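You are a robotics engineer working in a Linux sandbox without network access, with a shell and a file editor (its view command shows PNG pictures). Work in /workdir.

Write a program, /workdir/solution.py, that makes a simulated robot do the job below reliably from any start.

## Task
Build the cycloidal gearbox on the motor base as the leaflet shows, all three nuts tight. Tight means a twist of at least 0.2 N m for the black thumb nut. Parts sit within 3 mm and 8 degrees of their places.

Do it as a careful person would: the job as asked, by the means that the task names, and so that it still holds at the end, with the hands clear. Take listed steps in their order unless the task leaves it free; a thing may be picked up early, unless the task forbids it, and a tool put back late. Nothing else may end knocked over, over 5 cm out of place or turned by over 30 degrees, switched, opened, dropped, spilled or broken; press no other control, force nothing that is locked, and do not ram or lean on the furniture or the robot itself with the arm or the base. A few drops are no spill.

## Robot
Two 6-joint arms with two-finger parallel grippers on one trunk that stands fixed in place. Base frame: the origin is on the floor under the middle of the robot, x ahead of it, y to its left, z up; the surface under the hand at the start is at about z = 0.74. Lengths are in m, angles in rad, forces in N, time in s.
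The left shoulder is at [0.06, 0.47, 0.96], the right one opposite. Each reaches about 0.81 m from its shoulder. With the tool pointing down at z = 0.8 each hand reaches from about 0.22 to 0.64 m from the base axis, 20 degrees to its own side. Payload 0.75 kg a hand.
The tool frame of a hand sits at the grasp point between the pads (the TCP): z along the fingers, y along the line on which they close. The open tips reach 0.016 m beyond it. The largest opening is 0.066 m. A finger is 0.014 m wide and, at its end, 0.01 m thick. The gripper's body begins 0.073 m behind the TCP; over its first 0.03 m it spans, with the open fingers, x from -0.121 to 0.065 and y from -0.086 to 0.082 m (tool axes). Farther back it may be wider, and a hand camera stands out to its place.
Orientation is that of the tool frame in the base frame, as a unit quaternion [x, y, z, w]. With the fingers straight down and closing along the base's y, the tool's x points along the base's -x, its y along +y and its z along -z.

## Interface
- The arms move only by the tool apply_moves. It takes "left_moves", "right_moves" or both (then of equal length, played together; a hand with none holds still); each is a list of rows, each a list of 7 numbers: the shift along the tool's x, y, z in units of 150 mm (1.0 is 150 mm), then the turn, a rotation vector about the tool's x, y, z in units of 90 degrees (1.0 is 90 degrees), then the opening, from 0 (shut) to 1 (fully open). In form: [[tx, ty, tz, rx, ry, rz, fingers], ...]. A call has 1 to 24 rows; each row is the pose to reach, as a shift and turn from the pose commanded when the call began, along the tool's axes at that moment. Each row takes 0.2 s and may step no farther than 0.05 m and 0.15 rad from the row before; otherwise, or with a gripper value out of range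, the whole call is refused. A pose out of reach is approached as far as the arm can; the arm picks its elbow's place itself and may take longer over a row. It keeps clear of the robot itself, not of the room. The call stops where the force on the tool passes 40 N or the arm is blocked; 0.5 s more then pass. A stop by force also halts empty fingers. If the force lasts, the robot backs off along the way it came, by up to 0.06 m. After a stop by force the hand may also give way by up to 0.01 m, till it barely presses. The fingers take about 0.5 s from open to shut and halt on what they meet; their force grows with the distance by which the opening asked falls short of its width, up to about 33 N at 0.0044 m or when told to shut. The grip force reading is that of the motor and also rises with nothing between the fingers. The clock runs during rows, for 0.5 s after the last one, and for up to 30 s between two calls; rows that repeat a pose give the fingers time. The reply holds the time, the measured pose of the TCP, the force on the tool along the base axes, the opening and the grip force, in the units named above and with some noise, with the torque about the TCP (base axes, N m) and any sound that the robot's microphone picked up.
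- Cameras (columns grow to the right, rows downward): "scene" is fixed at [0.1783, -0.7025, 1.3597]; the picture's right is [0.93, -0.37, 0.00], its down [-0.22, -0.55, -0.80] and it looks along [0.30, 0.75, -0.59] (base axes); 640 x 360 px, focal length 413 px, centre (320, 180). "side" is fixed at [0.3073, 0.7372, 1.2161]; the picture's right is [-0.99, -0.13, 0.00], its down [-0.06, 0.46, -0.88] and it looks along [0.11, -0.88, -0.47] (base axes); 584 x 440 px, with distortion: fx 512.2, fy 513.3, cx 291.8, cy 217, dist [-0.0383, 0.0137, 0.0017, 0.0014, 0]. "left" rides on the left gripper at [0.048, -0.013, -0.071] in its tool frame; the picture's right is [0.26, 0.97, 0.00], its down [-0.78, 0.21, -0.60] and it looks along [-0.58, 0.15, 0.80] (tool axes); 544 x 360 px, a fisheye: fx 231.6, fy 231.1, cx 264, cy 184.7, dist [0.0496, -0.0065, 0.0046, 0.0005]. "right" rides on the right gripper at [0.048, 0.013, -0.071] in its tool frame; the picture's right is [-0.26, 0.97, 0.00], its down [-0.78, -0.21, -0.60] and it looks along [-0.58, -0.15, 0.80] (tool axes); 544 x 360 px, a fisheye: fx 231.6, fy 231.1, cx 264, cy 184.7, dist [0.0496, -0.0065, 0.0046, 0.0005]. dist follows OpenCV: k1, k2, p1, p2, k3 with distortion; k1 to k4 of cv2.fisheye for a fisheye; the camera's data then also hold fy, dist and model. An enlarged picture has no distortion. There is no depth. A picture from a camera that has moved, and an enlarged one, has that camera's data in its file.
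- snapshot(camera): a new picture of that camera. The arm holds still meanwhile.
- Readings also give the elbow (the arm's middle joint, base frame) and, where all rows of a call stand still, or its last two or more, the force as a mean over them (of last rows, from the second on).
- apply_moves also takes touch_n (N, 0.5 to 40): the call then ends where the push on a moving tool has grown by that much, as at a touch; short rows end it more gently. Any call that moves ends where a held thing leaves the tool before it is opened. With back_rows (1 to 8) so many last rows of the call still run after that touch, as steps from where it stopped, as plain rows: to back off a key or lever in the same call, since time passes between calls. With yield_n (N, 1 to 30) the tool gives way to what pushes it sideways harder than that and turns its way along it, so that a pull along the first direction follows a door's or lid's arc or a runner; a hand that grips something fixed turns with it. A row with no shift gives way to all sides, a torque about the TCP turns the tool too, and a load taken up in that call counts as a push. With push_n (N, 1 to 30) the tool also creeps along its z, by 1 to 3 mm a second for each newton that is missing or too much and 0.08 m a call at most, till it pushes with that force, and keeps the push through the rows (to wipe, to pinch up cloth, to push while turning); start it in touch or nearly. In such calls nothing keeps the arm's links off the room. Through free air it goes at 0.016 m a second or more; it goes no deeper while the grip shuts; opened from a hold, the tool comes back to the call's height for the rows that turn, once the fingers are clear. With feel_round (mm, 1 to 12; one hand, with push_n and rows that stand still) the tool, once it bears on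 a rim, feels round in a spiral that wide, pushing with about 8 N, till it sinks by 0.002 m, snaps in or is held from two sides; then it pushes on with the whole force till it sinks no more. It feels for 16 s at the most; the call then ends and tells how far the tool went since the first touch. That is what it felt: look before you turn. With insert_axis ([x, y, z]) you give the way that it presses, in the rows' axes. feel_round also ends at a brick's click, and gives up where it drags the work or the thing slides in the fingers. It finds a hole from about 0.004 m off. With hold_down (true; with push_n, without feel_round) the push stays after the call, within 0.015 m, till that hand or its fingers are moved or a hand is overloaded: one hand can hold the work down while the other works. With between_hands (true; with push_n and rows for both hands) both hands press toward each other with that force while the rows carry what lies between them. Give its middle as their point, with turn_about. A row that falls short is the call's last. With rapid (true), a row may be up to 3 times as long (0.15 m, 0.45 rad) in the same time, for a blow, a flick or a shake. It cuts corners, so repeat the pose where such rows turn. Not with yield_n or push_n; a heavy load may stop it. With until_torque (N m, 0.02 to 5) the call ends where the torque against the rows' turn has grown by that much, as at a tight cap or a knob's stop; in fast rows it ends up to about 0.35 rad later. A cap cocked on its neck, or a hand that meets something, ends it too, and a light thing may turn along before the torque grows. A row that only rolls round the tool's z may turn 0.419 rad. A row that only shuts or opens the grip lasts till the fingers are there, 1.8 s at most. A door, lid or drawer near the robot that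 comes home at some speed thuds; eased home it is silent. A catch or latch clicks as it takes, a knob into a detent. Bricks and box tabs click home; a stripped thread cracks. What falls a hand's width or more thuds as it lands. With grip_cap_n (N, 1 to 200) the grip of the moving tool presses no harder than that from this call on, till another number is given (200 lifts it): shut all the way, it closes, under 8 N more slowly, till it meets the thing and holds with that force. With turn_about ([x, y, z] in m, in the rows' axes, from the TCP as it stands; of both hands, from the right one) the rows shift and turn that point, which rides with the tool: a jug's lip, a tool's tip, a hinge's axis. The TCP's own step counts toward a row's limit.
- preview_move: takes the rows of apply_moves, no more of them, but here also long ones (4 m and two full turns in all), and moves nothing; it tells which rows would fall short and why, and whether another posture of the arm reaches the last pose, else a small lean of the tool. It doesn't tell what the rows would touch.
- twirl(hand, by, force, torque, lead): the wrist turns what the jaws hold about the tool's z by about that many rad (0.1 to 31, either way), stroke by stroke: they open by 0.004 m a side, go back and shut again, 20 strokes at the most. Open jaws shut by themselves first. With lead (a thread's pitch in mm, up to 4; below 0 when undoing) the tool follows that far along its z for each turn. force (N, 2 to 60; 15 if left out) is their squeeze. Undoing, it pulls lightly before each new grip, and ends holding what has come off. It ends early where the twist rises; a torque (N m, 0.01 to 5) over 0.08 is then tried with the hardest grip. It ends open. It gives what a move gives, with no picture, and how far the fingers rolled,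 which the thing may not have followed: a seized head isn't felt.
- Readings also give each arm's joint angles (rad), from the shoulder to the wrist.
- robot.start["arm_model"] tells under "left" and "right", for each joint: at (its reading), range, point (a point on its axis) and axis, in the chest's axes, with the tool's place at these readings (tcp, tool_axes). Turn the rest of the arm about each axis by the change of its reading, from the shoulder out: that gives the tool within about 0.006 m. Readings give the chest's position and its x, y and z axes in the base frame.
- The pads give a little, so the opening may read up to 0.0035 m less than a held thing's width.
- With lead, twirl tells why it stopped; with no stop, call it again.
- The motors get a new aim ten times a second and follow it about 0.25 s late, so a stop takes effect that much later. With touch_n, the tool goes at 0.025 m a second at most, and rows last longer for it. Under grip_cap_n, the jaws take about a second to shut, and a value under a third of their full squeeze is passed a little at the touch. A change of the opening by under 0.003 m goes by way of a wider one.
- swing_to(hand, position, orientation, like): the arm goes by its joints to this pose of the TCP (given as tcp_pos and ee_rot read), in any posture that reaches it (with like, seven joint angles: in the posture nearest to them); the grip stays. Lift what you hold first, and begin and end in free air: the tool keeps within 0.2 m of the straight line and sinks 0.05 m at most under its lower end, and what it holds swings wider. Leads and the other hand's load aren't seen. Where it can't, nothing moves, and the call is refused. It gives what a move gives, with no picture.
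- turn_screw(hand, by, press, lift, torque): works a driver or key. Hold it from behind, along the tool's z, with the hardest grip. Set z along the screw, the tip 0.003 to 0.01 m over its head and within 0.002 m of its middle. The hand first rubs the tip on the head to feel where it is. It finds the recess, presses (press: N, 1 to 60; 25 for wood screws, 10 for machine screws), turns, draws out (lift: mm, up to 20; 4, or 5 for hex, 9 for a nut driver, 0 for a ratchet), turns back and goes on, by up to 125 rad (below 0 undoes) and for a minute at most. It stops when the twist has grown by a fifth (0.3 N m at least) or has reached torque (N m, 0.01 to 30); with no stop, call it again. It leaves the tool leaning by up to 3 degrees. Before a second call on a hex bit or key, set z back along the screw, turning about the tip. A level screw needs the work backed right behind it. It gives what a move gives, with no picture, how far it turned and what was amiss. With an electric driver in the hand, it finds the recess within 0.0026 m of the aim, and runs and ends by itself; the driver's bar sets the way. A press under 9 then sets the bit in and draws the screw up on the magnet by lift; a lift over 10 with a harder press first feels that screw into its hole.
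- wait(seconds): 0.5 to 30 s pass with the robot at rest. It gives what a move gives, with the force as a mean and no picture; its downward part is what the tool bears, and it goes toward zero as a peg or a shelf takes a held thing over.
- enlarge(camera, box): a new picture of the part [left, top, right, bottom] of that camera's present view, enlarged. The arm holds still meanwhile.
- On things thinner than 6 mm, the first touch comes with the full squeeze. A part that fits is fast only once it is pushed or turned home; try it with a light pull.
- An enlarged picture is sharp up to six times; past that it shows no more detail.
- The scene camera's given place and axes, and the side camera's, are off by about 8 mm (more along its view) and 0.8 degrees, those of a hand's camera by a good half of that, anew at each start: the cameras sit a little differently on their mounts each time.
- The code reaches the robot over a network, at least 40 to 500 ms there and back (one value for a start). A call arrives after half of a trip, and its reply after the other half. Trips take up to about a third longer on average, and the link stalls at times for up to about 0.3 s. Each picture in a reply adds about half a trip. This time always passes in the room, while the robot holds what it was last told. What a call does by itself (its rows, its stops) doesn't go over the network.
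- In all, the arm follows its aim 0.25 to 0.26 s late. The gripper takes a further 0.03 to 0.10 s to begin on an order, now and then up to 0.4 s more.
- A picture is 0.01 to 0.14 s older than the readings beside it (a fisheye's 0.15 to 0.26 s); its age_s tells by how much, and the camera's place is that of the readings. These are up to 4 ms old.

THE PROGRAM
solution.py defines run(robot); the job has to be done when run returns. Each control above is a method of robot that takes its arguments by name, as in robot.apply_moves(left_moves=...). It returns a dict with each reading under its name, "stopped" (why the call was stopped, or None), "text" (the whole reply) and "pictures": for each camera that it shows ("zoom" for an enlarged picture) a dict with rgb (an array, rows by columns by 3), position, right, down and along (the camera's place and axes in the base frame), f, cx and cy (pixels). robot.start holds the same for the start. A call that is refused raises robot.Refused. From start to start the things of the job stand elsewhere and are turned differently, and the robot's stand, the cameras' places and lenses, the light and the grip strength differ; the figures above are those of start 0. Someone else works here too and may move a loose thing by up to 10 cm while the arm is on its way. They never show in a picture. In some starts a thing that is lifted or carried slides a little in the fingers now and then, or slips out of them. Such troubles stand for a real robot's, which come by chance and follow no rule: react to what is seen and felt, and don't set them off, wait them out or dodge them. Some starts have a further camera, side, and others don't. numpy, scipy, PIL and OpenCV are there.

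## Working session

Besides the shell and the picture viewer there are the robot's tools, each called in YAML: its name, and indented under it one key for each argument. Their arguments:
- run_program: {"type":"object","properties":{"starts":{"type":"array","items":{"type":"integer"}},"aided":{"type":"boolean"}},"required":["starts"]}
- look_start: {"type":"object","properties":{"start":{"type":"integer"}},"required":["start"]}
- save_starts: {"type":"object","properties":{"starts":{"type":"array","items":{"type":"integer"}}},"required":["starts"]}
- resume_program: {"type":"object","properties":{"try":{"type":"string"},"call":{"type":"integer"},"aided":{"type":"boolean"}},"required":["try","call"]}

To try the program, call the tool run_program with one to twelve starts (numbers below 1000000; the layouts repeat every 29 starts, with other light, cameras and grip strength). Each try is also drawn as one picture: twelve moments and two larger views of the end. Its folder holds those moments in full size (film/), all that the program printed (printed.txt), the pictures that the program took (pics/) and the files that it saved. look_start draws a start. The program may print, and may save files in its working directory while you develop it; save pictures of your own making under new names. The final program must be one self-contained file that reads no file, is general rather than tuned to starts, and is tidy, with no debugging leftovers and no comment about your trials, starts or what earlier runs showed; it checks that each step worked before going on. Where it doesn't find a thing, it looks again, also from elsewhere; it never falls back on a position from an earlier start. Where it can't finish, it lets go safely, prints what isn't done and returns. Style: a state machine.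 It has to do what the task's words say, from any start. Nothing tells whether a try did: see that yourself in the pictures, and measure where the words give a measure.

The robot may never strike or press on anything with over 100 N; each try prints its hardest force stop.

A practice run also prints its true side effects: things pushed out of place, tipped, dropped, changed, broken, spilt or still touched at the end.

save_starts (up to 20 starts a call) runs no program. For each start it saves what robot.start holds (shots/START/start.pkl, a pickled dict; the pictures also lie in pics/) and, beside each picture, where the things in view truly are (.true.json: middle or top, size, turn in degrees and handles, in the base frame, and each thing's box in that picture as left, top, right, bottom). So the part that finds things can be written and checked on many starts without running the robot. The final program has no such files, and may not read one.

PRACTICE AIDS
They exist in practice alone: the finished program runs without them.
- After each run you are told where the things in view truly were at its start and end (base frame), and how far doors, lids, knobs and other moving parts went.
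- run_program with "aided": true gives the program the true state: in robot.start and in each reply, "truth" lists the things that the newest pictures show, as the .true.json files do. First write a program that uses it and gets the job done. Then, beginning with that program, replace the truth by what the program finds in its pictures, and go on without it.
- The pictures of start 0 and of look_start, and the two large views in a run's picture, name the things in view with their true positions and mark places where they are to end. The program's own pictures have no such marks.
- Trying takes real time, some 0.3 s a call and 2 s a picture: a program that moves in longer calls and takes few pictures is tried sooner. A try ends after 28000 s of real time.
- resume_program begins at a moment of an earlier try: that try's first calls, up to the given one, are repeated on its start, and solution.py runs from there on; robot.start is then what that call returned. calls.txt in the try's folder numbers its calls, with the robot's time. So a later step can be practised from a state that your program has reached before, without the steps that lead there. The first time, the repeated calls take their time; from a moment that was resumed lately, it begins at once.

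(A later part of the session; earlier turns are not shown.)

```bash
cd /workdir && ls && wc -l src/*.py devlog.py && cat build.sh z0.py && cat src/a_core.py src/b_vision.py
```

```text
D5.pkl
P9.pkl
__pycache__
b1.py
build.sh
cal0.pkl
cal8.pkl
dev.py
devlog.py
fit0.py
fr.pkl
fr.py
g1.py
g2.py
g3.py
g4.py
g5.py
g6.py
g7.py
h1.py
h2.py
h3.py
h4.py
h5.py
h6.py
h7.py
h8.py
h9.py
k1.py
k2.py
k3.py
kin.py
lay.py
m1.py
m2.py
m3.py
m4.py
m5.py
m6.py
m6lib.py
m7.py
m8.py
m9.py
mont.py
n1.py
old
pics
ps5.pkl
runs
shots
solution.py
src
start0
t2.py
t3.py
vis0.py
x1.py
x2.py
x3.py
x3a.py
xlib2.py
y1.py
y2.py
z0.py
  147 src/a_core.py
  258 src/b_vision.py
  188 src/c_shapes.py
  281 src/d_arm.py
  140 src/e_find.py
  173 src/f_plan.py
  431 src/g_job.py
   88 devlog.py
 1706 total
#!/bin/bash
cd /workdir; cat src/[a-h]_*.py devlog.py $1 > solution.py; python3 -m py_compile solution.py
def main(r):
    Job(r).run()
import itertools

import cv2
import numpy as np
from scipy.optimize import least_squares, linear_sum_assignment, minimize
from scipy.spatial import ConvexHull
from scipy.spatial.transform import Rotation

MM = 0.001
UP = np.array([0.0, 0.0, 1.0])
TABLE = 0.74


# ---------------------------------------------------------------- rigid motions

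def turn(vector):
    return cv2.Rodrigues(np.asarray(vector, float))[0]


def turn_of(matrix):
    return Rotation.from_matrix(matrix).as_rotvec()


def rot_y(angle):
    c, s = np.cos(angle), np.sin(angle)
    return np.array([[c, 0, s], [0, 1, 0], [-s, 0, c]])


def rot_z(angle):
    c, s = np.cos(angle), np.sin(angle)
    return np.array([[c, -s, 0], [s, c, 0], [0, 0, 1]])


def polar(radius, angle):
    return np.stack([radius * np.cos(angle), radius * np.sin(angle)], -1)


def wrap(angle, period=2 * np.pi):
    return (angle + period / 2) % period - period / 2


def length(vectors):
    return np.linalg.norm(vectors, axis=-1)


class Pose:
    """A place p and axes R. a @ b chains two poses, a(points) maps points."""

    def __init__(self, p=(0, 0, 0), R=np.eye(3)):
        self.p, self.R = np.array(p, float), R

    def __matmul__(self, other):
        return Pose(self(other.p), self.R @ other.R)

    def __call__(self, points):
        return np.asarray(points) @ self.R.T + self.p

    def inverse(self):
        return Pose(-self.p @ self.R, self.R.T)

    def shifted(self, shift):
        return Pose(self.p + shift, self.R)

    def nudged(self, step):
        """Shifted by step[:3] and turned about its own origin by step[3:], in the outer axes."""
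        return Pose(self.p + step[:3], turn(step[3:]) @ self.R)

    def minus(self, other):
        return np.r_[self.p - other.p, turn_of(self.R @ other.R.T)]

    @property
    def yaw(self):
        return np.arctan2(self.R[1, 0] - self.R[0, 1], self.R[0, 0] + self.R[1, 1])

    @property
    def lean(self):
        return np.arccos(np.clip(self.R[2, 2], -1, 1))


# ---------------------------------------------------------------- kinematics

SIDES = {"left": 1, "right": -1}
UPPER_ARM, FOREARM, HAND = np.array([0.05955, 0, 0.3]), 0.3, 0.1998
ELBOW_BEND = np.arctan2(UPPER_ARM[0], UPPER_ARM[2])
POINTING_DOWN = np.diag([-1.0, 1.0, -1.0])


def chain(shoulder, q):
    """Tool pose, a point on each joint's axis, and the axes."""
    waist = rot_z(q[0])
    upper = waist @ rot_y(q[1])
    fore = upper @ rot_y(q[2])
    rolled = fore @ rot_z(q[3])
    hand = rolled @ rot_y(q[4]) @ rot_z(q[5])
    elbow = shoulder + upper @ UPPER_ARM
    wrist = elbow + fore[:, 2] * FOREARM
    points = np.array([shoulder, shoulder, elbow, wrist, wrist, wrist])
    axes = np.array([UP, upper[:, 1], upper[:, 1], fore[:, 2], rolled[:, 1], hand[:, 2]])
    return Pose(wrist + hand[:, 2] * HAND, hand), points, axes


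def jacobian(shoulder, q):
    tool, points, axes = chain(shoulder, q)
    return np.vstack([np.cross(axes, tool.p - points).T, axes.T])


def solve_joints(shoulder, tool):
    """The elbow-up joint angles for a tool pose, or None where it is out of reach."""
    wrist = tool.p - tool.R[:, 2] * HAND - shoulder
    upper = length(UPPER_ARM)
    cosine = (wrist @ wrist - upper ** 2 - FOREARM ** 2) / (2 * upper * FOREARM)
    if abs(cosine) > 1:
        return None
    bend = np.arccos(cosine)
    waist = np.arctan2(wrist[1], wrist[0])
    lift = (np.arctan2(length(wrist[:2]), wrist[2]) - ELBOW_BEND
            - np.arctan2(FOREARM * np.sin(bend), upper + FOREARM * cosine))
    elbow = bend + ELBOW_BEND
    m = (rot_z(waist) @ rot_y(lift + elbow)).T @ tool.R
    return np.array([waist, lift, elbow, np.arctan2(m[1, 2], m[0, 2]),
                     np.arccos(np.clip(m[2, 2], -1, 1)), np.arctan2(m[2, 1], -m[2, 0])])


def gravity_torques(q):
    """Rough torque of the links' weight at each joint."""
    tool, points, axes = chain(np.zeros(3), q)
    links = ((8, points[2] / 2, 2), (9, (points[2] + points[3]) / 2, 3), (9, points[3] + 0.09 * tool.R[:, 2], 6))
    torques = np.zeros(6)
    for weight, centre, joints in links:
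        arm = centre - points[:joints]
        torques[:joints] += weight * (arm[:, 0] * axes[:joints, 1] - arm[:, 1] * axes[:joints, 0])
    return torques


def leaning(heading, tilt, spin=0.0):
    """Tool axes with the fingers tilted from straight down toward a heading."""
    return rot_z(heading) @ rot_y(-tilt) @ POINTING_DOWN @ rot_z(spin)


def camera_mount(side):
    along = np.array([-0.5772, 0.1532 * side, 0.8021])
    along /= length(along)
    right = np.array([0.2558 * side, 0.9667, 0.0])
    right -= along * (along @ right)
    right /= length(right)
    return Pose([0.0481, -0.01275 * side, -0.0709], np.array([right, np.cross(along, right), along]).T)


# ---------------------------------------------------------------- pictures

def picture_pose(picture):
    u, _, v = np.linalg.svd(np.array([picture["right"], picture["down"], picture["along"]], float).T)
    return Pose(picture["position"], u @ v)


class View:
    """A picture with its lens and the pose that it was taken from."""

    def __init__(self, picture, pose):
        self.pose = pose
        self.rgb = np.ascontiguousarray(picture["rgb"])
        self.size = np.array(self.rgb.shape[1::-1])
        self.focal = np.array([picture["f"], picture.get("fy") or picture["f"]])
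        self.centre = np.array([picture["cx"], picture["cy"]]) - 0.5
        self.fisheye = picture.get("model") == "fisheye"
        self.dist = picture.get("dist")
        self.covered = np.zeros(self.rgb.shape[:2], np.uint8)
        self.blurs = {}

    def tones(self, blur=0.8):
        """The logarithm of the colours, in which an edge is as strong in shade as in light."""
        if blur not in self.blurs:
            self.blurs[blur] = cv2.GaussianBlur(np.log(self.rgb.astype(np.float32) + 12), (0, 0), blur)
        return self.blurs[blur]

    def project(self, points):
        c = (np.asarray(points) - self.pose.p) @ self.pose.R
        if self.fisheye:
            off = np.maximum(np.hypot(c[..., 0], c[..., 1]), 1e-9)
            angle = np.arctan2(off, c[..., 2])
            bent = angle * np.polyval(np.r_[self.dist[::-1], 1], angle * angle)
            return self.centre + self.focal * c[..., :2] * (bent / off)[..., None]
        return self.centre + self.focal * c[..., :2] / np.maximum(c[..., 2:], 1e-4)

    def scale(self, point):
        """Pixels to the metre at a point."""
        return self.focal[0] / length(point - self.pose.p)

    def sample(self, image, pixels):
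        flat = np.clip(pixels, -9, 9999).astype(np.float32).reshape(-1, 2)
        padded = np.resize(flat, (-(-len(flat) // 512), 512, 2))
        values = cv2.remap(image, padded, None, cv2.INTER_LINEAR, borderMode=cv2.BORDER_REPLICATE)
        return values.reshape(-1, *image.shape[2:])[:len(flat)].reshape(pixels.shape[:-1] + image.shape[2:])

    def shows(self, pixels):
        inside = ((pixels > 3) & (pixels < self.size - 4)).all(-1)
        if self.fisheye:
            inside &= length(pixels - self.centre) < 1.13 * self.focal[0]
        return inside & (self.sample(self.covered, pixels) == 0)

    def cover(self, points, margin=3):
        """Marks the outline of these points as hiding what lies behind it."""
        ahead = (points - self.pose.p) @ self.pose.R[:, 2] > 0.005
        if ahead.sum() > 2:
            hull = cv2.convexHull(np.clip(self.project(points[ahead]), -9999, 9999).astype(np.int32))
            cv2.fillConvexPoly(self.covered, hull, 255)
            cv2.polylines(self.covered, [hull], True, 255, 2 * margin)


# ---------------------------------------------------------------- shapes made of edges

def hidden(points, eye, solids):
    """Which points an upright cylinder (x, y, radius, foot, top) hides from the eye."""
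    if not len(solids):
        return np.zeros(len(points), bool)
    solids = np.asarray(solids)[:, None]
    ray = eye - points
    rise = np.where(abs(ray[:, 2]) < 1e-9, 1e-9, ray[:, 2])
    a, b = (np.clip((solids[..., k] - points[:, 2]) / rise, 0, 1) for k in (3, 4))
    low, high = np.minimum(a, b), np.maximum(a, b)
    gap = solids[..., :2] - points[:, :2]
    nearest = np.clip((gap * ray[:, :2]).sum(-1) / ((ray[:, :2] ** 2).sum(-1) + 1e-12), low, high)
    return ((high > low + 1e-6) & (length(gap - nearest[..., None] * ray[:, :2]) < solids[..., 2])).any(0)


def placed(cylinders, pose):
    """Upright cylinders, moved to a pose."""
    return [np.r_[pose([x, y, 0])[:2], radius, pose.p[2] + foot, pose.p[2] + top] for x, y, radius, foot, top in cylinders]


class Shape:
    """The creases and round walls of a thing. It is described in mm and kept in m."""

    def __init__(self, spacing=1.2):
        self.spacing = spacing
        self.creases = np.zeros((0, 4, 3))
        self.walls = []
        self.solids = []

    def add(self, points, tangents, face, other_face):
        rows = np.stack(np.broadcast_arrays(points * MM, tangents, face, other_face), 1)
        self.creases = np.concatenate([self.creases, rows])
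        return self

    def turned(self, profile, at=(0, 0), arc=(0, 2 * np.pi)):
        """A lathe profile of (radius, height), up the outside and inward. Its ends are no edges."""
        profile = np.array(profile, float)
        steps = np.diff(profile, axis=0)
        normals = steps[:, ::-1] * [1, -1] / length(steps)[:, None]
        for k, (radius, z) in enumerate(profile[1:-1]):
            count = max(10, int((arc[1] - arc[0]) * radius / self.spacing))
            out = np.c_[polar(1, arc[0] + (np.arange(count) + 0.5) * (arc[1] - arc[0]) / count), np.zeros(count)]
            self.add(out * radius + [*at, z], np.cross(UP, out), *(out * n[0] + UP * n[1] for n in normals[k:k + 2]))
        for (r0, z0), (r1, z1) in zip(profile, profile[1:]):
            if r0 == r1 and z1 > z0:
                self.walls.append(np.array([*at, r0, z0, z1]) * MM)
                self.solid(at, r0, z0, z1)
        return self

    def solid(self, at, radius, foot, top):
        self.solids.append(np.array([*at, radius - 0.3, foot + 0.2, top - 0.2]) * MM)
        return self

    def line(self, a, b, face, other_face):
        a, b = np.array(a, float), np.array(b, float)
        count = max(1, int(length(b - a) / self.spacing))
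        share = (np.arange(count)[:, None] + 0.5) / count
        return self.add(a + share * (b - a), (b - a) / length(b - a), face, other_face)

    def prism(self, outline, foot, top, upright_edges=False):
        """An anticlockwise outline, drawn up from foot to top."""
        ahead = np.roll(outline, -1, 0)
        faces = np.cross(np.c_[ahead - outline, np.zeros(len(outline))], UP)
        faces /= length(faces)[:, None]
        for k, (a, b) in enumerate(zip(outline, ahead)):
            self.line([*a, foot], [*b, foot], faces[k], -UP).line([*a, top], [*b, top], faces[k], UP)
            if upright_edges:
                self.line([*a, foot + 1], [*a, top - 1], faces[k], faces[k - 1])
        return self

    def include(self, other, pose):
        """Takes in another shape that stands upright at a pose."""
        creases = other.creases @ pose.R.T
        creases[:, 0] += pose.p
        self.creases = np.concatenate([self.creases, creases])
        self.walls += placed(other.walls, pose)
        self.solids += placed(other.solids, pose)
        return self

    def edges(self, eye):
        """Points on the edges seen from the eye, their tangents, and a number for each."""
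        points, tangents = self.creases[:, 0], self.creases[:, 1]
        ray = eye - points
        seen = (self.creases[:, 2:] * ray[:, None]).sum(-1).max(1) > 0.08 * length(ray)
        for x, y, radius, foot, top in self.walls:
            toward = eye[:2] - [x, y]
            count = max(1, int((top - foot) / MM / self.spacing))
            heights = foot + (np.arange(count) + 0.5) / count * (top - foot)
            for sign in (1, -1):
                angle = np.arctan2(toward[1], toward[0]) + sign * np.arccos(min(radius / length(toward), 1))
                points = np.r_[points, np.c_[np.tile([x, y] + polar(radius, angle), (count, 1)), heights]]
                tangents = np.r_[tangents, np.tile(UP, (count, 1))]
                seen = np.r_[seen, np.full(count, length(toward) > 1.5 * radius)]
        numbers = np.nonzero(seen)[0]
        numbers = numbers[~hidden(points[numbers], eye, self.solids)]
        return points[numbers], tangents[numbers], numbers


# ---------------------------------------------------------------- fitting shapes to pictures

def outline_in(view, shape, pose, solids=()):
    """Where the shape's visible edges fall in a view: points, pixels, normals and numbers."""
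    points, tangents, numbers = shape.edges(pose.inverse()(view.pose.p))
    points = pose(points)
    pixels = view.project(points)
    along = view.project(points + 1e-4 * tangents @ pose.R.T) - pixels
    normals = along[:, ::-1] * [-1, 1] / np.maximum(length(along), 1e-9)[:, None]
    keep = ~hidden(points, view.pose.p, solids)
    if len(points):
        keep &= view.shows(pixels)
    return points[keep], pixels[keep], normals[keep], numbers[keep]


def edges_across(view, pixels, normals, reach, count=5):
    """The strongest edges along each normal: their distances in pixels and their weights."""
    steps = np.arange(-reach - 1, reach + 1.01, 0.5)
    lanes = np.array([-1.5, 0, 1.5])[:, None, None, None] * (normals[:, ::-1] * [-1, 1])[:, None]
    profile = view.sample(view.tones(), pixels[:, None] + steps[:, None] * normals[:, None] + lanes).mean(0)
    slope = np.sqrt(((profile[:, 2:] - profile[:, :-2]) ** 2).mean(-1))
    before, here, after = slope[:, :-2], slope[:, 1:-1], slope[:, 2:]
    places = steps[2:-2] + 0.25 * np.clip((before - after) / np.minimum(before - 2 * here + after, -1e-9), -1, 1)
    peaks = here * ((here >= before) & (here > after))
    best = np.argsort(-peaks, 1)[:, :count]
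    peaks = np.take_along_axis(peaks, best, 1)
    weights = peaks ** 3 / (peaks ** 3 + 0.015 ** 3) * np.sqrt(np.minimum(peaks / 0.08, 1))
    return np.take_along_axis(places, best, 1), weights


class Fit:
    """A shape's pose refined on the edges in some views, from a guess with known spreads.

    score is the share of the visible edges that were found, information what they tell of the pose."""

    def __init__(self, shape, views, guess, spread, widths=(1.5, 0.8, 0.4, 0.2), solids=()):
        self.pose, self.score, self.count, self.information = guess, 0.0, 0, np.zeros((6, 6))
        prior = np.diag(1 / np.square(spread)) if np.ndim(spread) == 1 else spread
        for width in widths:
            rows = [row for view in views for row in self.measure(view, shape, width * MM, solids)]
            if not rows:
                return
            slopes, places, weights, sigmas = (np.concatenate(column) for column in zip(*rows))
            drift, step = self.pose.minus(guess), np.zeros(6)
            for _ in range(12):
                belief = weights * np.exp(-0.5 * ((places - (slopes @ step)[:, None]) / sigmas[:, None]) ** 2)
                belief /= belief.sum(1, keepdims=True) + 0.1
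                scaled = slopes / (2 * sigmas[:, None]) ** 2
                self.information = (scaled * belief.sum(1)[:, None]).T @ slopes
                step = np.linalg.solve(self.information + prior, scaled.T @ (belief * places).sum(1) - prior @ drift)
            self.pose = self.pose.nudged(step)
            self.score, self.count = belief.sum(1).mean(), len(belief)

    def measure(self, view, shape, width, solids):
        points, pixels, normals, _ = outline_in(view, shape, self.pose, solids)
        if len(points) >= 4:
            sigma = max(0.6, width * view.scale(self.pose.p))
            places, weights = edges_across(view, pixels, normals, int(3 * sigma) + 2)
            shifts = np.stack([((view.project(points + 1e-5 * axis) - pixels) * normals).sum(1) / 1e-5
                               for axis in np.eye(3)], 1)
            yield np.c_[shifts, np.cross(points - self.pose.p, shifts)], places, weights, np.full(len(points), sigma)


def edge_votes(view, shape, pose, shifts, width, solids=(), most=150):
    """For each shift of the pose: the sum of edge strength under the shape's edges, and their count."""
    points, _, normals, _ = outline_in(view, shape, pose, solids)
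    if len(points) < 4:
        return np.zeros(len(shifts)), np.zeros(len(shifts))
    pick = np.unique(np.linspace(0, len(points) - 1, most).astype(int))
    blur = round(float(np.clip(width * view.scale(pose.p), 0.8, 6)) * 2) / 2
    pixels = view.project(points[pick] + shifts[:, None])
    across = normals[pick] * blur
    tones = view.tones(blur)
    rise = view.sample(tones, pixels + across) - view.sample(tones, pixels - across)
    run = view.sample(tones, pixels + across[:, ::-1] * [-1, 1]) - view.sample(tones, pixels - across[:, ::-1] * [-1, 1])
    rise, run = (rise ** 2).mean(-1), (run ** 2).mean(-1)
    shown = view.shows(pixels)
    return ((rise - run) / (rise + run + 0.04 ** 2) * shown).sum(1), shown.sum(1)


def grid(reach, step):
    """Level shifts that fill a disc."""
    line = np.arange(-int(reach / step), int(reach / step) + 1) * step
    shifts = np.stack(np.meshgrid(line, line, [0.0]), -1).reshape(-1, 3)
    return shifts[length(shifts) <= reach + 1e-9]


def scan(shape, views, poses, shifts, width, solids=()):
    """The best of the poses under each of the shifts, and its score."""
    best = (-1.0, poses[0])
    for pose in poses:
        votes, counts = np.sum([edge_votes(view, shape, pose, shifts, width, solids) for view in views], 0)
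        scores = votes / (np.maximum(counts, 0.7 * counts.max()) + 5)
        if scores.max() > best[0]:
            best = (scores.max(), pose.shifted(shifts[scores.argmax()]))
    return best[1], best[0]
```

```bash
cd /workdir && cat src/c_shapes.py src/d_arm.py
```

```text
# ---------------------------------------------------------------- the gearbox (mm)

PLATE = 0.064
HOLES = polar(33.0, np.arange(7) * 2 * np.pi / 7 - np.pi / 2)
POSTS = polar(58.0, np.arange(3) * 2 * np.pi / 3)
LOBES = np.arange(6) * np.pi / 3
ECCENTRIC = 2.0
ALWAYS = np.array([1.0, 0.0, -1.0])


def base_shape():
    shape = Shape(2.0).turned([(0, -13.7), (68.2, -13.7), (68.2, -0.6), (67.6, 0), (0, 0)])
    shape.turned([(0, -63.6), (68, -63.6), (68, -63)])
    for hole in HOLES:
        shape.turned([(8, 0), (6.35, 0), (5.15, -1.4), (5.15, -9)], hole)
    for post in POSTS:
        shape.prism(post + polar(5.9, LOBES), 0, 27.5, upright_edges=True).solid(post, 5.3, 0, 27.5)
        shape.turned([(2.9, 29), (2.9, 45)], post)
    return shape.turned([(4, 1), (4, 15)]).turned([(2.3, 18), (2.3, 29)])


def roller_shape():
    return Shape(0.8).turned([(3.75, 0), (4.97, 1.3), (4.97, 35.7), (3.75, 37), (0, 37)])


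def cam_shape():
    """The flat of its bore faces +x, and the bore is shifted that way."""
    shape = Shape(0.6).turned([(8, 0), (8.9, 1), (8.9, 20.9), (7.9, 22), (0, 22)])
    corner = np.arccos(3.4 / 5.25)
    ends = polar(5.25, np.array([-corner, corner])) + [ECCENTRIC, 0]
    shape.turned([(7, 22), (5.25, 22), (0, 21)], (ECCENTRIC, 0), (corner, 2 * np.pi - corner))
    return shape.line([*ends[0], 22], [*ends[1], 22], UP, UP)


def disc_shape():
    """A lobe points along +x."""
    angles = np.arange(144) * np.pi / 72
    shape = Shape().prism(polar(27.4 + 1.96 * np.cos(6 * angles) - 0.24 * np.cos(12 * angles), angles), 0.7, 9.7)
    shape.solid((0, 0), 25, 0, 10).turned([(13, 10), (11.9, 10), (11.9, 21.8), (9.3, 21.8), (9.3, 15)])
    for hole in polar(18.5, LOBES):
        shape.turned([(9, 9.7), (4.95, 9.7), (4.95, 5)], hole)
    return shape


def flange_shape():
    """A pin stands on +x."""
    shape = Shape().turned([(0, 20.7), (23, 20.7), (23, 24.7), (9.95, 25), (9.95, 54.5), (8.5, 56), (0, 56)])
    for pin in polar(18.5, LOBES):
        shape.turned([(1.5, 0), (2.5, 1), (2.5, 20.5)], pin)
    return shape


def cover_shape():
    """A corner points along +x. The plate is clear, so that its lower edges show all round."""
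    outline = []
    for post in POSTS:
        heading = np.arctan2(post[1], post[0])
        outline += [*(post + polar(9.7, heading + np.linspace(-0.95, 0.95, 9))), polar(41.9, heading + np.pi / 3)]
    shape = Shape(1.5).prism(np.array(outline), 0, 6)
    shape.creases[:, 3] = UP
    for post in POSTS:
        shape.turned([(9, 6), (3.6, 6), (3.6, 2)], post).turned([(9, 0), (5.3, 0), (0, 0)], post)
    return shape.turned([(30, 6), (17.8, 6), (17.8, 19.6), (10.8, 20), (10.8, 6)])


def nut_shape():
    return Shape(0.8).turned([(0, 0.4), (7.4, 0.4), (7.4, 6.8), (12.8, 6.8), (12.8, 16.2), (3.3, 16.6), (3.3, 10)])


def rings(drums, spacing=0.007):
    """Points on the tops and sides of upright cylinders."""
    points = []
    for x, y, radius, foot, top in drums:
        for r in np.arange(radius, 0, -0.012):
            count = int(2 * np.pi * r / spacing) + 4
            ring = [x, y] + polar(r, np.arange(count) * 2 * np.pi / count)
            heights = np.linspace(top, foot, int((top - foot) / spacing) + 2)[:5] if r == radius else [top]
            points += [np.c_[ring, np.full(count, z)] for z in heights]
    return np.concatenate(points)


class Kind:
    """A kind of part. Given in mm: its bulk as upright cylinders, and where the fingertips grip it.

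    symmetry is how many of its turns look alike, 0 for a round part. tint is its tone less the table's, and
    clarity the least strength of its edges from afar."""

    def __init__(self, name, shape, drums, grip_radius, grip_height, symmetry, tint, clarity):
        self.name, self.shape, self.symmetry = name, shape, symmetry
        self.tint, self.clarity = np.array(tint), clarity
        self.points = rings(np.array(drums) * MM)
        self.radius, self.height = length(self.points[:, :2]).max(), self.points[:, 2].max()
        self.grip_width, self.grip_height = 2 * grip_radius * MM, grip_height * MM
        self.size = max(self.radius, self.height / 2)

    def middle(self, pose):
        return pose(UP * self.height / 2)

    def spins(self, step):
        """Turns about its axis that show it in every way."""
        return [Pose(R=rot_z(angle)) for angle in np.arange(0, 2 * np.pi / (self.symmetry or 1000), step)]


BASE = base_shape()
BASE_DRUMS = np.array([(0, 0, 68, -PLATE / MM, 0), (0, 0, 4, 0, 31)]
                      + [(*post, radius, 0, top) for post in POSTS for radius, top in ((6, 28), (3, 47))]) * MM
COVER_DRUMS = ([(0, 0, 42, 0, 6), (0, 0, 18, 6, 20)]
               + [(*post * share, radius, 0, 6) for post in POSTS for share, radius in ((0.65, 22), (1, 10))])
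CAM = Kind("cam", cam_shape(), [(0, 0, 9, 0, 22)], 9, 11, 1, (-0.35, -0.55, -1.2), 0.56)
ROLLER = Kind("roller", roller_shape(), [(0, 0, 5, 0, 37)], 5, 24, 0, (-0.33, -0.33, -0.33), 0.29)
DISC = Kind("disc", disc_shape(), [(0, 0, 29.3, 0, 10), (0, 0, 12, 10, 22)], 12, 13.5, 6, (-1.1, -0.5, -0.9), 0.48)
FLANGE = Kind("flange", flange_shape(), [(0, 0, 23, 0, 25), (0, 0, 10, 25, 56)], 10, 41, 6, (-0.55, -0.9, -0.2), 0.3)
COVER = Kind("cover", cover_shape(), COVER_DRUMS, 18, 10, 3, (-1.0, -1.0, -1.0), 0.32)
NUT = Kind("nut", nut_shape(), [(0, 0, 13, 0, 16.5)], 13, 8, 0, (-1.0, -1.0, -1.0), 0.6)
KINDS = (COVER, DISC, FLANGE, CAM, NUT, ROLLER)


class Thing:
    """A part at a pose."""

    def __init__(self, kind, pose):
        self.kind, self.pose = kind, pose

    def points(self):
        return self.pose(self.kind.points)

    def ball(self, margin):
        return self.kind.middle(self.pose), self.kind.size + margin


class Seat:
    """Where a part belongs on the base. entry is the height in mm at which it first meets something."""

    def __init__(self, kind, place, height, entry, yaw=0.0):
        self.kind, self.entry = kind, entry * MM
        self.pose = Pose(np.r_[place, height] * MM, rot_z(yaw))


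# In m: a tight nut's height over the base, its pitch, its head's middle, and how far beyond the TCP that is gripped.
NUT_HOME, NUT_PITCH, NUT_HEAD, NUT_DEPTH = 0.034, 0.001, 0.0115, 0.009


def leaflet_steps():
    """The seats in the leaflet's order. Within a step the order is free."""
    return [[Seat(CAM, (0, -ECCENTRIC), 0, 31, np.pi / 2)],
            [Seat(ROLLER, hole, -10, 0) for hole in HOLES],
            [Seat(DISC, (0, -ECCENTRIC), 0, 27)],
            [Seat(FLANGE, (0, 0), 2, 22)],
            [Seat(COVER, (0, 0), 28, 58)],
            [Seat(NUT, post, 40, 47) for post in POSTS]]


def standing(place, yaw):
    """The pose of a base that stands on the table."""
    return Pose([place[0], place[1], TABLE + PLATE], rot_z(yaw))


# ---------------------------------------------------------------- the gripper (mm, tool axes)

TIP = np.array([2.0, 0.0, 16.0])
SPAN = 0.066


def finger_section(depth, width, side):
    """The corners of a finger's cross-section, so far behind its tip."""
    back, front = -2.5 - 0.334 * depth, 7.6 + 0.204 * depth
    inner, outer = width / MM / 2 + 0.09 * depth, width / MM / 2 + 1.7 + 0.428 * depth
    return np.array([[x, side * y, TIP[2] - depth] for x in (back, front) for y in (inner, outer)])


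def fingers_shape(width):
    shape = Shape(1.0)
    for side in (1, -1):
        tip, root = finger_section(0, width, side), finger_section(30, width, side)
        for a, b in ((tip[0], tip[2]), (tip[0], root[0]), (tip[3], root[3])):
            shape.line(a, b, ALWAYS, ALWAYS)
    return shape


def finger_hulls(width):
    """Convex pieces, in m, that together hold both fingers."""
    for side in (1, -1):
        yield np.r_[finger_section(0, width, side), finger_section(50, width, side)] * MM
        inner, outer = side * (width / MM / 2 + 4), side * (width / MM / 2 + 25)
        yield np.array([[x, y, z] for x, z in ((-20, -32), (19, -32), (31, -43), (31, -53), (21, -72), (-21, -72), (-28, -50))
                        for y in (inner, outer)]) * MM



# ---------------------------------------------------------------- one arm

class Trouble(Exception):
    """A step did not go as it should."""


class Arm:
    """One arm: its readings, a model of their errors, and moves that allow for joint friction."""

    LOW = np.array([-3.0, -1.75, 0.32, -2.9, 0.1, -2.98])
    HIGH = np.array([3.0, 1.215, 2.9, 2.9, 2.15, 2.98])
    MARGIN = np.array([0.14, 0.025, 0.14, 0.14, 0.1, 0.14])
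    # The root's shift and turn, joint offsets, sag under gravity, the camera's shift and turn.
    ERROR_SPREAD = np.r_[[0.003] * 3, 0.004, 0.004, 0.03, 0.02, 0.02, [0.05] * 3,
                         0.001, 0.002, 0.005, 0.005, [0.006] * 3, [0.008] * 3]
    # How far the command leads a joint whose angle grows or shrinks, and the part that grows with its load.
    LEAD = np.array([[2, -1, 0, 3, 2, 3], [-2, -14, 0, -3, -5, -3]]) / 1000
    LEAD_BY_LOAD = np.array([[0, -0.5, 0, 0, 0, 0], [0, -3.5, -3.0, 0, 0, 0]]) / 1000
    CRUISE = 0.94

    def __init__(self, robot, name):
        self.robot, self.name, self.side = robot, name, SIDES[name]
        self.signs = np.array([-self.side, 1, 1, -self.side, 1, -self.side])
        self.shoulder = np.add(robot.start["chest position"], robot.start["arm_model"][name]["point"][1])
        self.lens = robot.start["pictures"][name]
        self.errors = np.zeros(len(self.ERROR_SPREAD))
        self.sightings = []
        self.opening = 1.0
        self.parked = False
        self.read(robot.start)
        self.aim = self.q.copy()

    # Readings and their errors.

    def read(self, reply):
        """Takes the joint angles from a reply, refined by the more exact reading of the tool's pose."""
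        q = np.array(reply[self.name + "_joint angles"])[[0, 1, 3, 4, 5, 6]] * self.signs
        tool = Pose(reply[self.name + "_tcp_pos"], Rotation.from_quat(reply[self.name + "_ee_rot"]).as_matrix())
        weights = np.repeat([6.0, 0.75], 3)
        slopes = jacobian(self.shoulder, q) * weights[:, None]
        gap = tool.minus(chain(self.shoulder, q)[0]) * weights
        self.q = q + np.linalg.solve(slopes.T @ slopes + np.eye(6), slopes.T @ gap)
        self.width = reply[self.name + "_width"]
        self.torque = np.array(reply[self.name + "_ft_torque"])
        if reply.get("stopped"):
            raise Trouble(reply["stopped"])

    def grips(self, width):
        return abs(self.width + 0.001 - width) < 0.0035

    def twist(self):
        """The twist that resists a clockwise turn of what the hand grips, by the lesser of two readings."""
        axis = self.tool.R[:, 2]
        return min(self.torque[2], self.torque @ axis / axis[2])

    def offsets(self, q, errors):
        return np.r_[0, errors[6:11]] + np.r_[0, errors[11:15], 0] * gravity_torques(q)

    def root(self, errors):
        return Pose(self.shoulder).nudged(errors[:6])

    def tool_at(self, q, errors=None):
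        errors = self.errors if errors is None else errors
        return self.root(errors) @ chain(np.zeros(3), q + self.offsets(q, errors))[0]

    def mount(self, errors=None):
        return camera_mount(self.side).nudged((self.errors if errors is None else errors)[15:])

    @property
    def tool(self):
        return self.tool_at(self.q)

    def joints_for(self, tool):
        """The readings at which the tool truly has this pose, or None where the arm cannot take it."""
        q = solve_joints(np.zeros(3), self.root(self.errors).inverse() @ tool)
        if q is None:
            return None
        q = wrap(q - self.offsets(q, self.errors))
        return q if (q > self.LOW).all() and (q < self.HIGH).all() else None

    def strain(self, tool):
        """How awkward a pose is: without end near a joint's limit or a stretched elbow."""
        q = self.joints_for(tool)
        if q is None or (q < self.LOW + self.MARGIN).any() or (q > self.HIGH - self.MARGIN).any():
            return np.inf
        excess = np.array([q[1] - 1.05, 0.95 - q[2], abs(q[3]), 0.6 - q[4], abs(q[5])])
        return np.maximum(excess, 0) ** 2 @ [30, 3, 0.3, 4, 0.03]

    def heading(self, point):
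        return np.arctan2(*(point - self.shoulder)[1::-1])

    def within_reach(self, tool):
        """The joints for this pose, drawn toward the shoulder as far as need be."""
        inward = -np.r_[polar(1, self.heading(tool.p)), 0]
        for distance in np.arange(0, 0.4, 0.003):
            q = self.joints_for(tool.shifted(inward * distance))
            if q is not None:
                return q
        raise Trouble("the %s arm cannot take a pose" % self.name)

    def note(self, view, fit, landmark):
        """Keeps a sighting of the base, or of the fingers, for the calibration."""
        axes = np.kron(np.eye(2), view.pose.R)
        floor = np.diag(np.repeat([2e-4, 1e-3], 3) ** 2)
        spread = np.linalg.inv(axes.T @ fit.information @ axes + np.eye(6)) + floor
        weights = np.linalg.cholesky(np.linalg.inv(spread)).T
        self.sightings.append((view.q, landmark, view.pose.inverse() @ fit.pose, weights))

    def sighted(self, landmark):
        return sum(sighting[1] == landmark for sighting in self.sightings)

    def misfits(self, errors, base):
        """How far each sighting is from what these errors imply, in its own spreads."""
        camera = self.mount(errors).inverse()
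        rows = [errors / self.ERROR_SPREAD]
        for q, landmark, seen, weights in self.sightings:
            thing = self.tool_at(q, errors).inverse() @ base if landmark == "base" else Pose()
            rows.append(weights @ (camera @ thing).minus(seen))
        return np.concatenate(rows)

    # Pictures.

    def photograph(self, *balls):
        """An enlargement that holds these (centre, radius) balls, or with none the camera's whole view."""
        reply = (self.robot.enlarge(camera=self.name, box=self.frame(balls)) if balls
                 else self.robot.snapshot(camera=self.name))
        picture, = reply["pictures"].values()
        view = View(picture, Pose())
        view.q, view.width = self.q, self.width
        view.turn = turn_of((chain(self.shoulder, self.q)[0] @ camera_mount(self.side)).R.T @ picture_pose(picture).R)
        return self.register(view)

    def register(self, view):
        """Gives a view the pose that the error model now implies, and masks the fingers in it."""
        tool = self.tool_at(view.q)
        view.pose = tool @ self.mount() @ Pose(R=turn(view.turn if length(view.turn) > 0.01 else np.zeros(3)))
        view.covered[:] = 0
        for hull in finger_hulls(view.width):
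            view.cover(tool(hull))
        return view

    def frame(self, balls):
        lens = View(self.lens, self.tool @ self.mount())
        points = np.concatenate([centre + radius * np.r_[lens.pose.R.T, -lens.pose.R.T] for centre, radius in balls])
        pixels = np.clip(lens.project(points), 0, lens.size)
        low, high = pixels.min(0), pixels.max(0)
        half = min(max((high - low).max() / 2 + 3, 35), 150)
        middle = np.clip((low + high) / 2, half, lens.size - half)
        return [int(v) for v in np.r_[middle - half, middle + half]]

    def gaze(self, eye, target, lower=0.0):
        """The tool pose that has the camera at eye and the target just over the gap between the fingertips."""
        ray, gap = np.subtract(target, eye), UP * 0.03 - self.mount().p
        tilt = np.arctan2(length(ray[:2]), -ray[2]) - np.arctan2(-gap[0], gap[2]) + lower
        level = leaning(0, tilt) @ gap
        return self.eye_at(eye, leaning(np.arctan2(ray[1], ray[0]) - np.arctan2(level[1], max(level[0], 0.04)), tilt))

    def eye_at(self, eye, axes):
        return Pose(eye - axes @ self.mount().p, axes)

    # Commands.

    def play(self, steps, openings, **options):
        """Sends poses, given from the commanded one, as the rows of one call."""
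        rows = [[*(step[:3] / 0.15), *(step[3:] / (np.pi / 2)), opening] for step, opening in zip(steps, openings)]
        self.parked, self.opening = False, openings[-1]
        self.read(self.robot.apply_moves(**{self.name + "_moves": np.array(rows).tolist()}, **options))

    def send(self, aims):
        """Plays joint commands, with rows in between where a step would be too long."""
        aims = np.concatenate([self.divide(last, aim) for last, aim in zip([self.aim, *aims], aims)])
        for batch in np.array_split(aims, -(-len(aims) // 22)):
            start = chain(self.shoulder, self.aim)[0].inverse()
            steps = [(start @ chain(self.shoulder, aim)[0]).minus(Pose()) for aim in batch]
            self.play(steps, [self.opening] * len(steps))
            self.aim = batch[-1]

    def divide(self, start, end):
        """The fewest even steps between two joint commands of which none is too long for a row."""
        for count in itertools.count(1):
            aims = np.linspace(start, end, count + 1)
            tools = [chain(self.shoulder, aim)[0] for aim in aims]
            steps = np.array([after.minus(before) for before, after in zip(tools, tools[1:])])
            if length(steps[:, :3]).max() < 0.047 and length(steps[:, 3:]).max() < 0.143:
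                return aims[1:]

    def swing(self, tool):
        """Goes through free air by the joints. This also makes the command known."""
        q = self.within_reach(tool)
        read = chain(self.shoulder, q)[0]
        self.read(self.robot.swing_to(hand=self.name, position=read.p.tolist(),
                                      orientation=Rotation.from_matrix(read.R).as_quat().tolist(),
                                      like=np.insert(q * self.signs, 2, 0.0).tolist()))
        self.aim = q

    def set_width(self, width, force=200):
        self.play([np.zeros(6)], [min(width / SPAN, 1.0)], grip_cap_n=force)

    def roll(self, angle):
        """Turns the last joint alone."""
        count = int(abs(angle) / 0.41) + 1
        self.play([np.r_[0, 0, 0, 0, 0, angle * (k + 1) / count] for k in range(count)], [self.opening] * count)
        self.aim = self.aim + np.eye(6)[5] * angle

    # Moves.

    def follow(self, path):
        """Moves through joint readings, each command leading its joint by the friction."""
        path = np.array([self.q, *path])
        ways, anchor, aims = np.full(6, -1), self.q, []
        for k, q in enumerate(path):
            toward = path[max(k, 1)]
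            moving = abs(toward - anchor) > 4e-4
            ways, anchor = np.where(moving, toward < anchor, ways), np.where(moving, toward, anchor)
            leads = self.LEAD + self.LEAD_BY_LOAD * gravity_torques(q)
            aims.append(q + np.where(ways < 0, self.aim - self.q, leads[ways, range(6)]))
        self.send(aims + aims[-1:])

    def line(self, start, goal, speed):
        """Joint readings along the straight way between two tool poses, at so many m/s."""
        way = goal.minus(start)
        count = int(max(length(way[:3]), length(way[3:]) * 0.15) / (0.2 * speed)) + 1
        return [self.within_reach(start.nudged(way * (k + 1) / count)) for k in range(count)]

    def go(self, *legs):
        """Moves straight through (pose, speed) legs and returns by how much the last pose was missed."""
        path, start = [], self.tool
        for goal, speed in legs:
            path, start = path + self.line(start, goal, speed), goal
        self.follow(path)
        return self.tool.minus(start)

    def lift(self, height):
        self.go((self.tool.shifted(UP * height), 0.06))

    def travel(self, goal, height=CRUISE):
        """Goes up to a height, across by the joints, and down to a tool pose."""
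        def raised(pose):
            return pose.shifted(UP * max(0.0, height - pose.p[2]))

        for _ in range(2):
            path = self.line(self.tool, raised(self.tool), 0.12)
            end = self.within_reach(raised(goal))
            count = int(max(abs(end - path[-1]) / [0.07, 0.07, 0.08, 0.12, 0.12, 0.13])) + 2
            path += [self.within_reach(raised(self.tool_at(q))) for q in np.linspace(path[-1], end, count)[1:]]
            path += self.line(self.tool_at(path[-1]), goal, 0.1)
            self.follow(path)
            miss = self.tool.minus(self.tool_at(path[-1]))
            if length(miss[:3]) < 0.009 and length(miss[3:]) < 0.05:
                return
            self.withdraw()
        raise Trouble("the %s arm does not arrive" % self.name)

    def withdraw(self):
        """Rises straight up without relying on the command, which is unknown after a stop, and resets it."""
        count = max(1, int((self.CRUISE + 0.02 - self.tool.p[2]) / 0.015))
        self.play([np.r_[UP @ self.tool.R * 0.015 * (k + 1), 0, 0, 0] for k in range(count)], [self.opening] * count)
        self.swing(self.tool.shifted(UP * 0.02))

    def rest_pose(self):
        return Pose([0.26, 0.42 * self.side, 1.06], leaning(-0.2 * self.side, 0))

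    def park(self):
        if not self.parked:
            self.travel(self.rest_pose(), 1.0)
            self.parked = True


def calibrate(arms, base):
    """Fits the arms' error models and the base's pose to all sightings. Returns that pose."""
    def misfits(x):
        return np.concatenate([arm.misfits(errors, standing(x[:2], x[2]))
                               for arm, errors in zip(arms, np.split(x[3:], len(arms)))])

    x = np.concatenate([base.p[:2], [base.yaw]] + [arm.errors for arm in arms])
    x = least_squares(misfits, x, x_scale=0.01, max_nfev=15).x
    for arm, errors in zip(arms, np.split(x[3:], len(arms))):
        arm.errors = errors
    return standing(x[:2], x[2])
```

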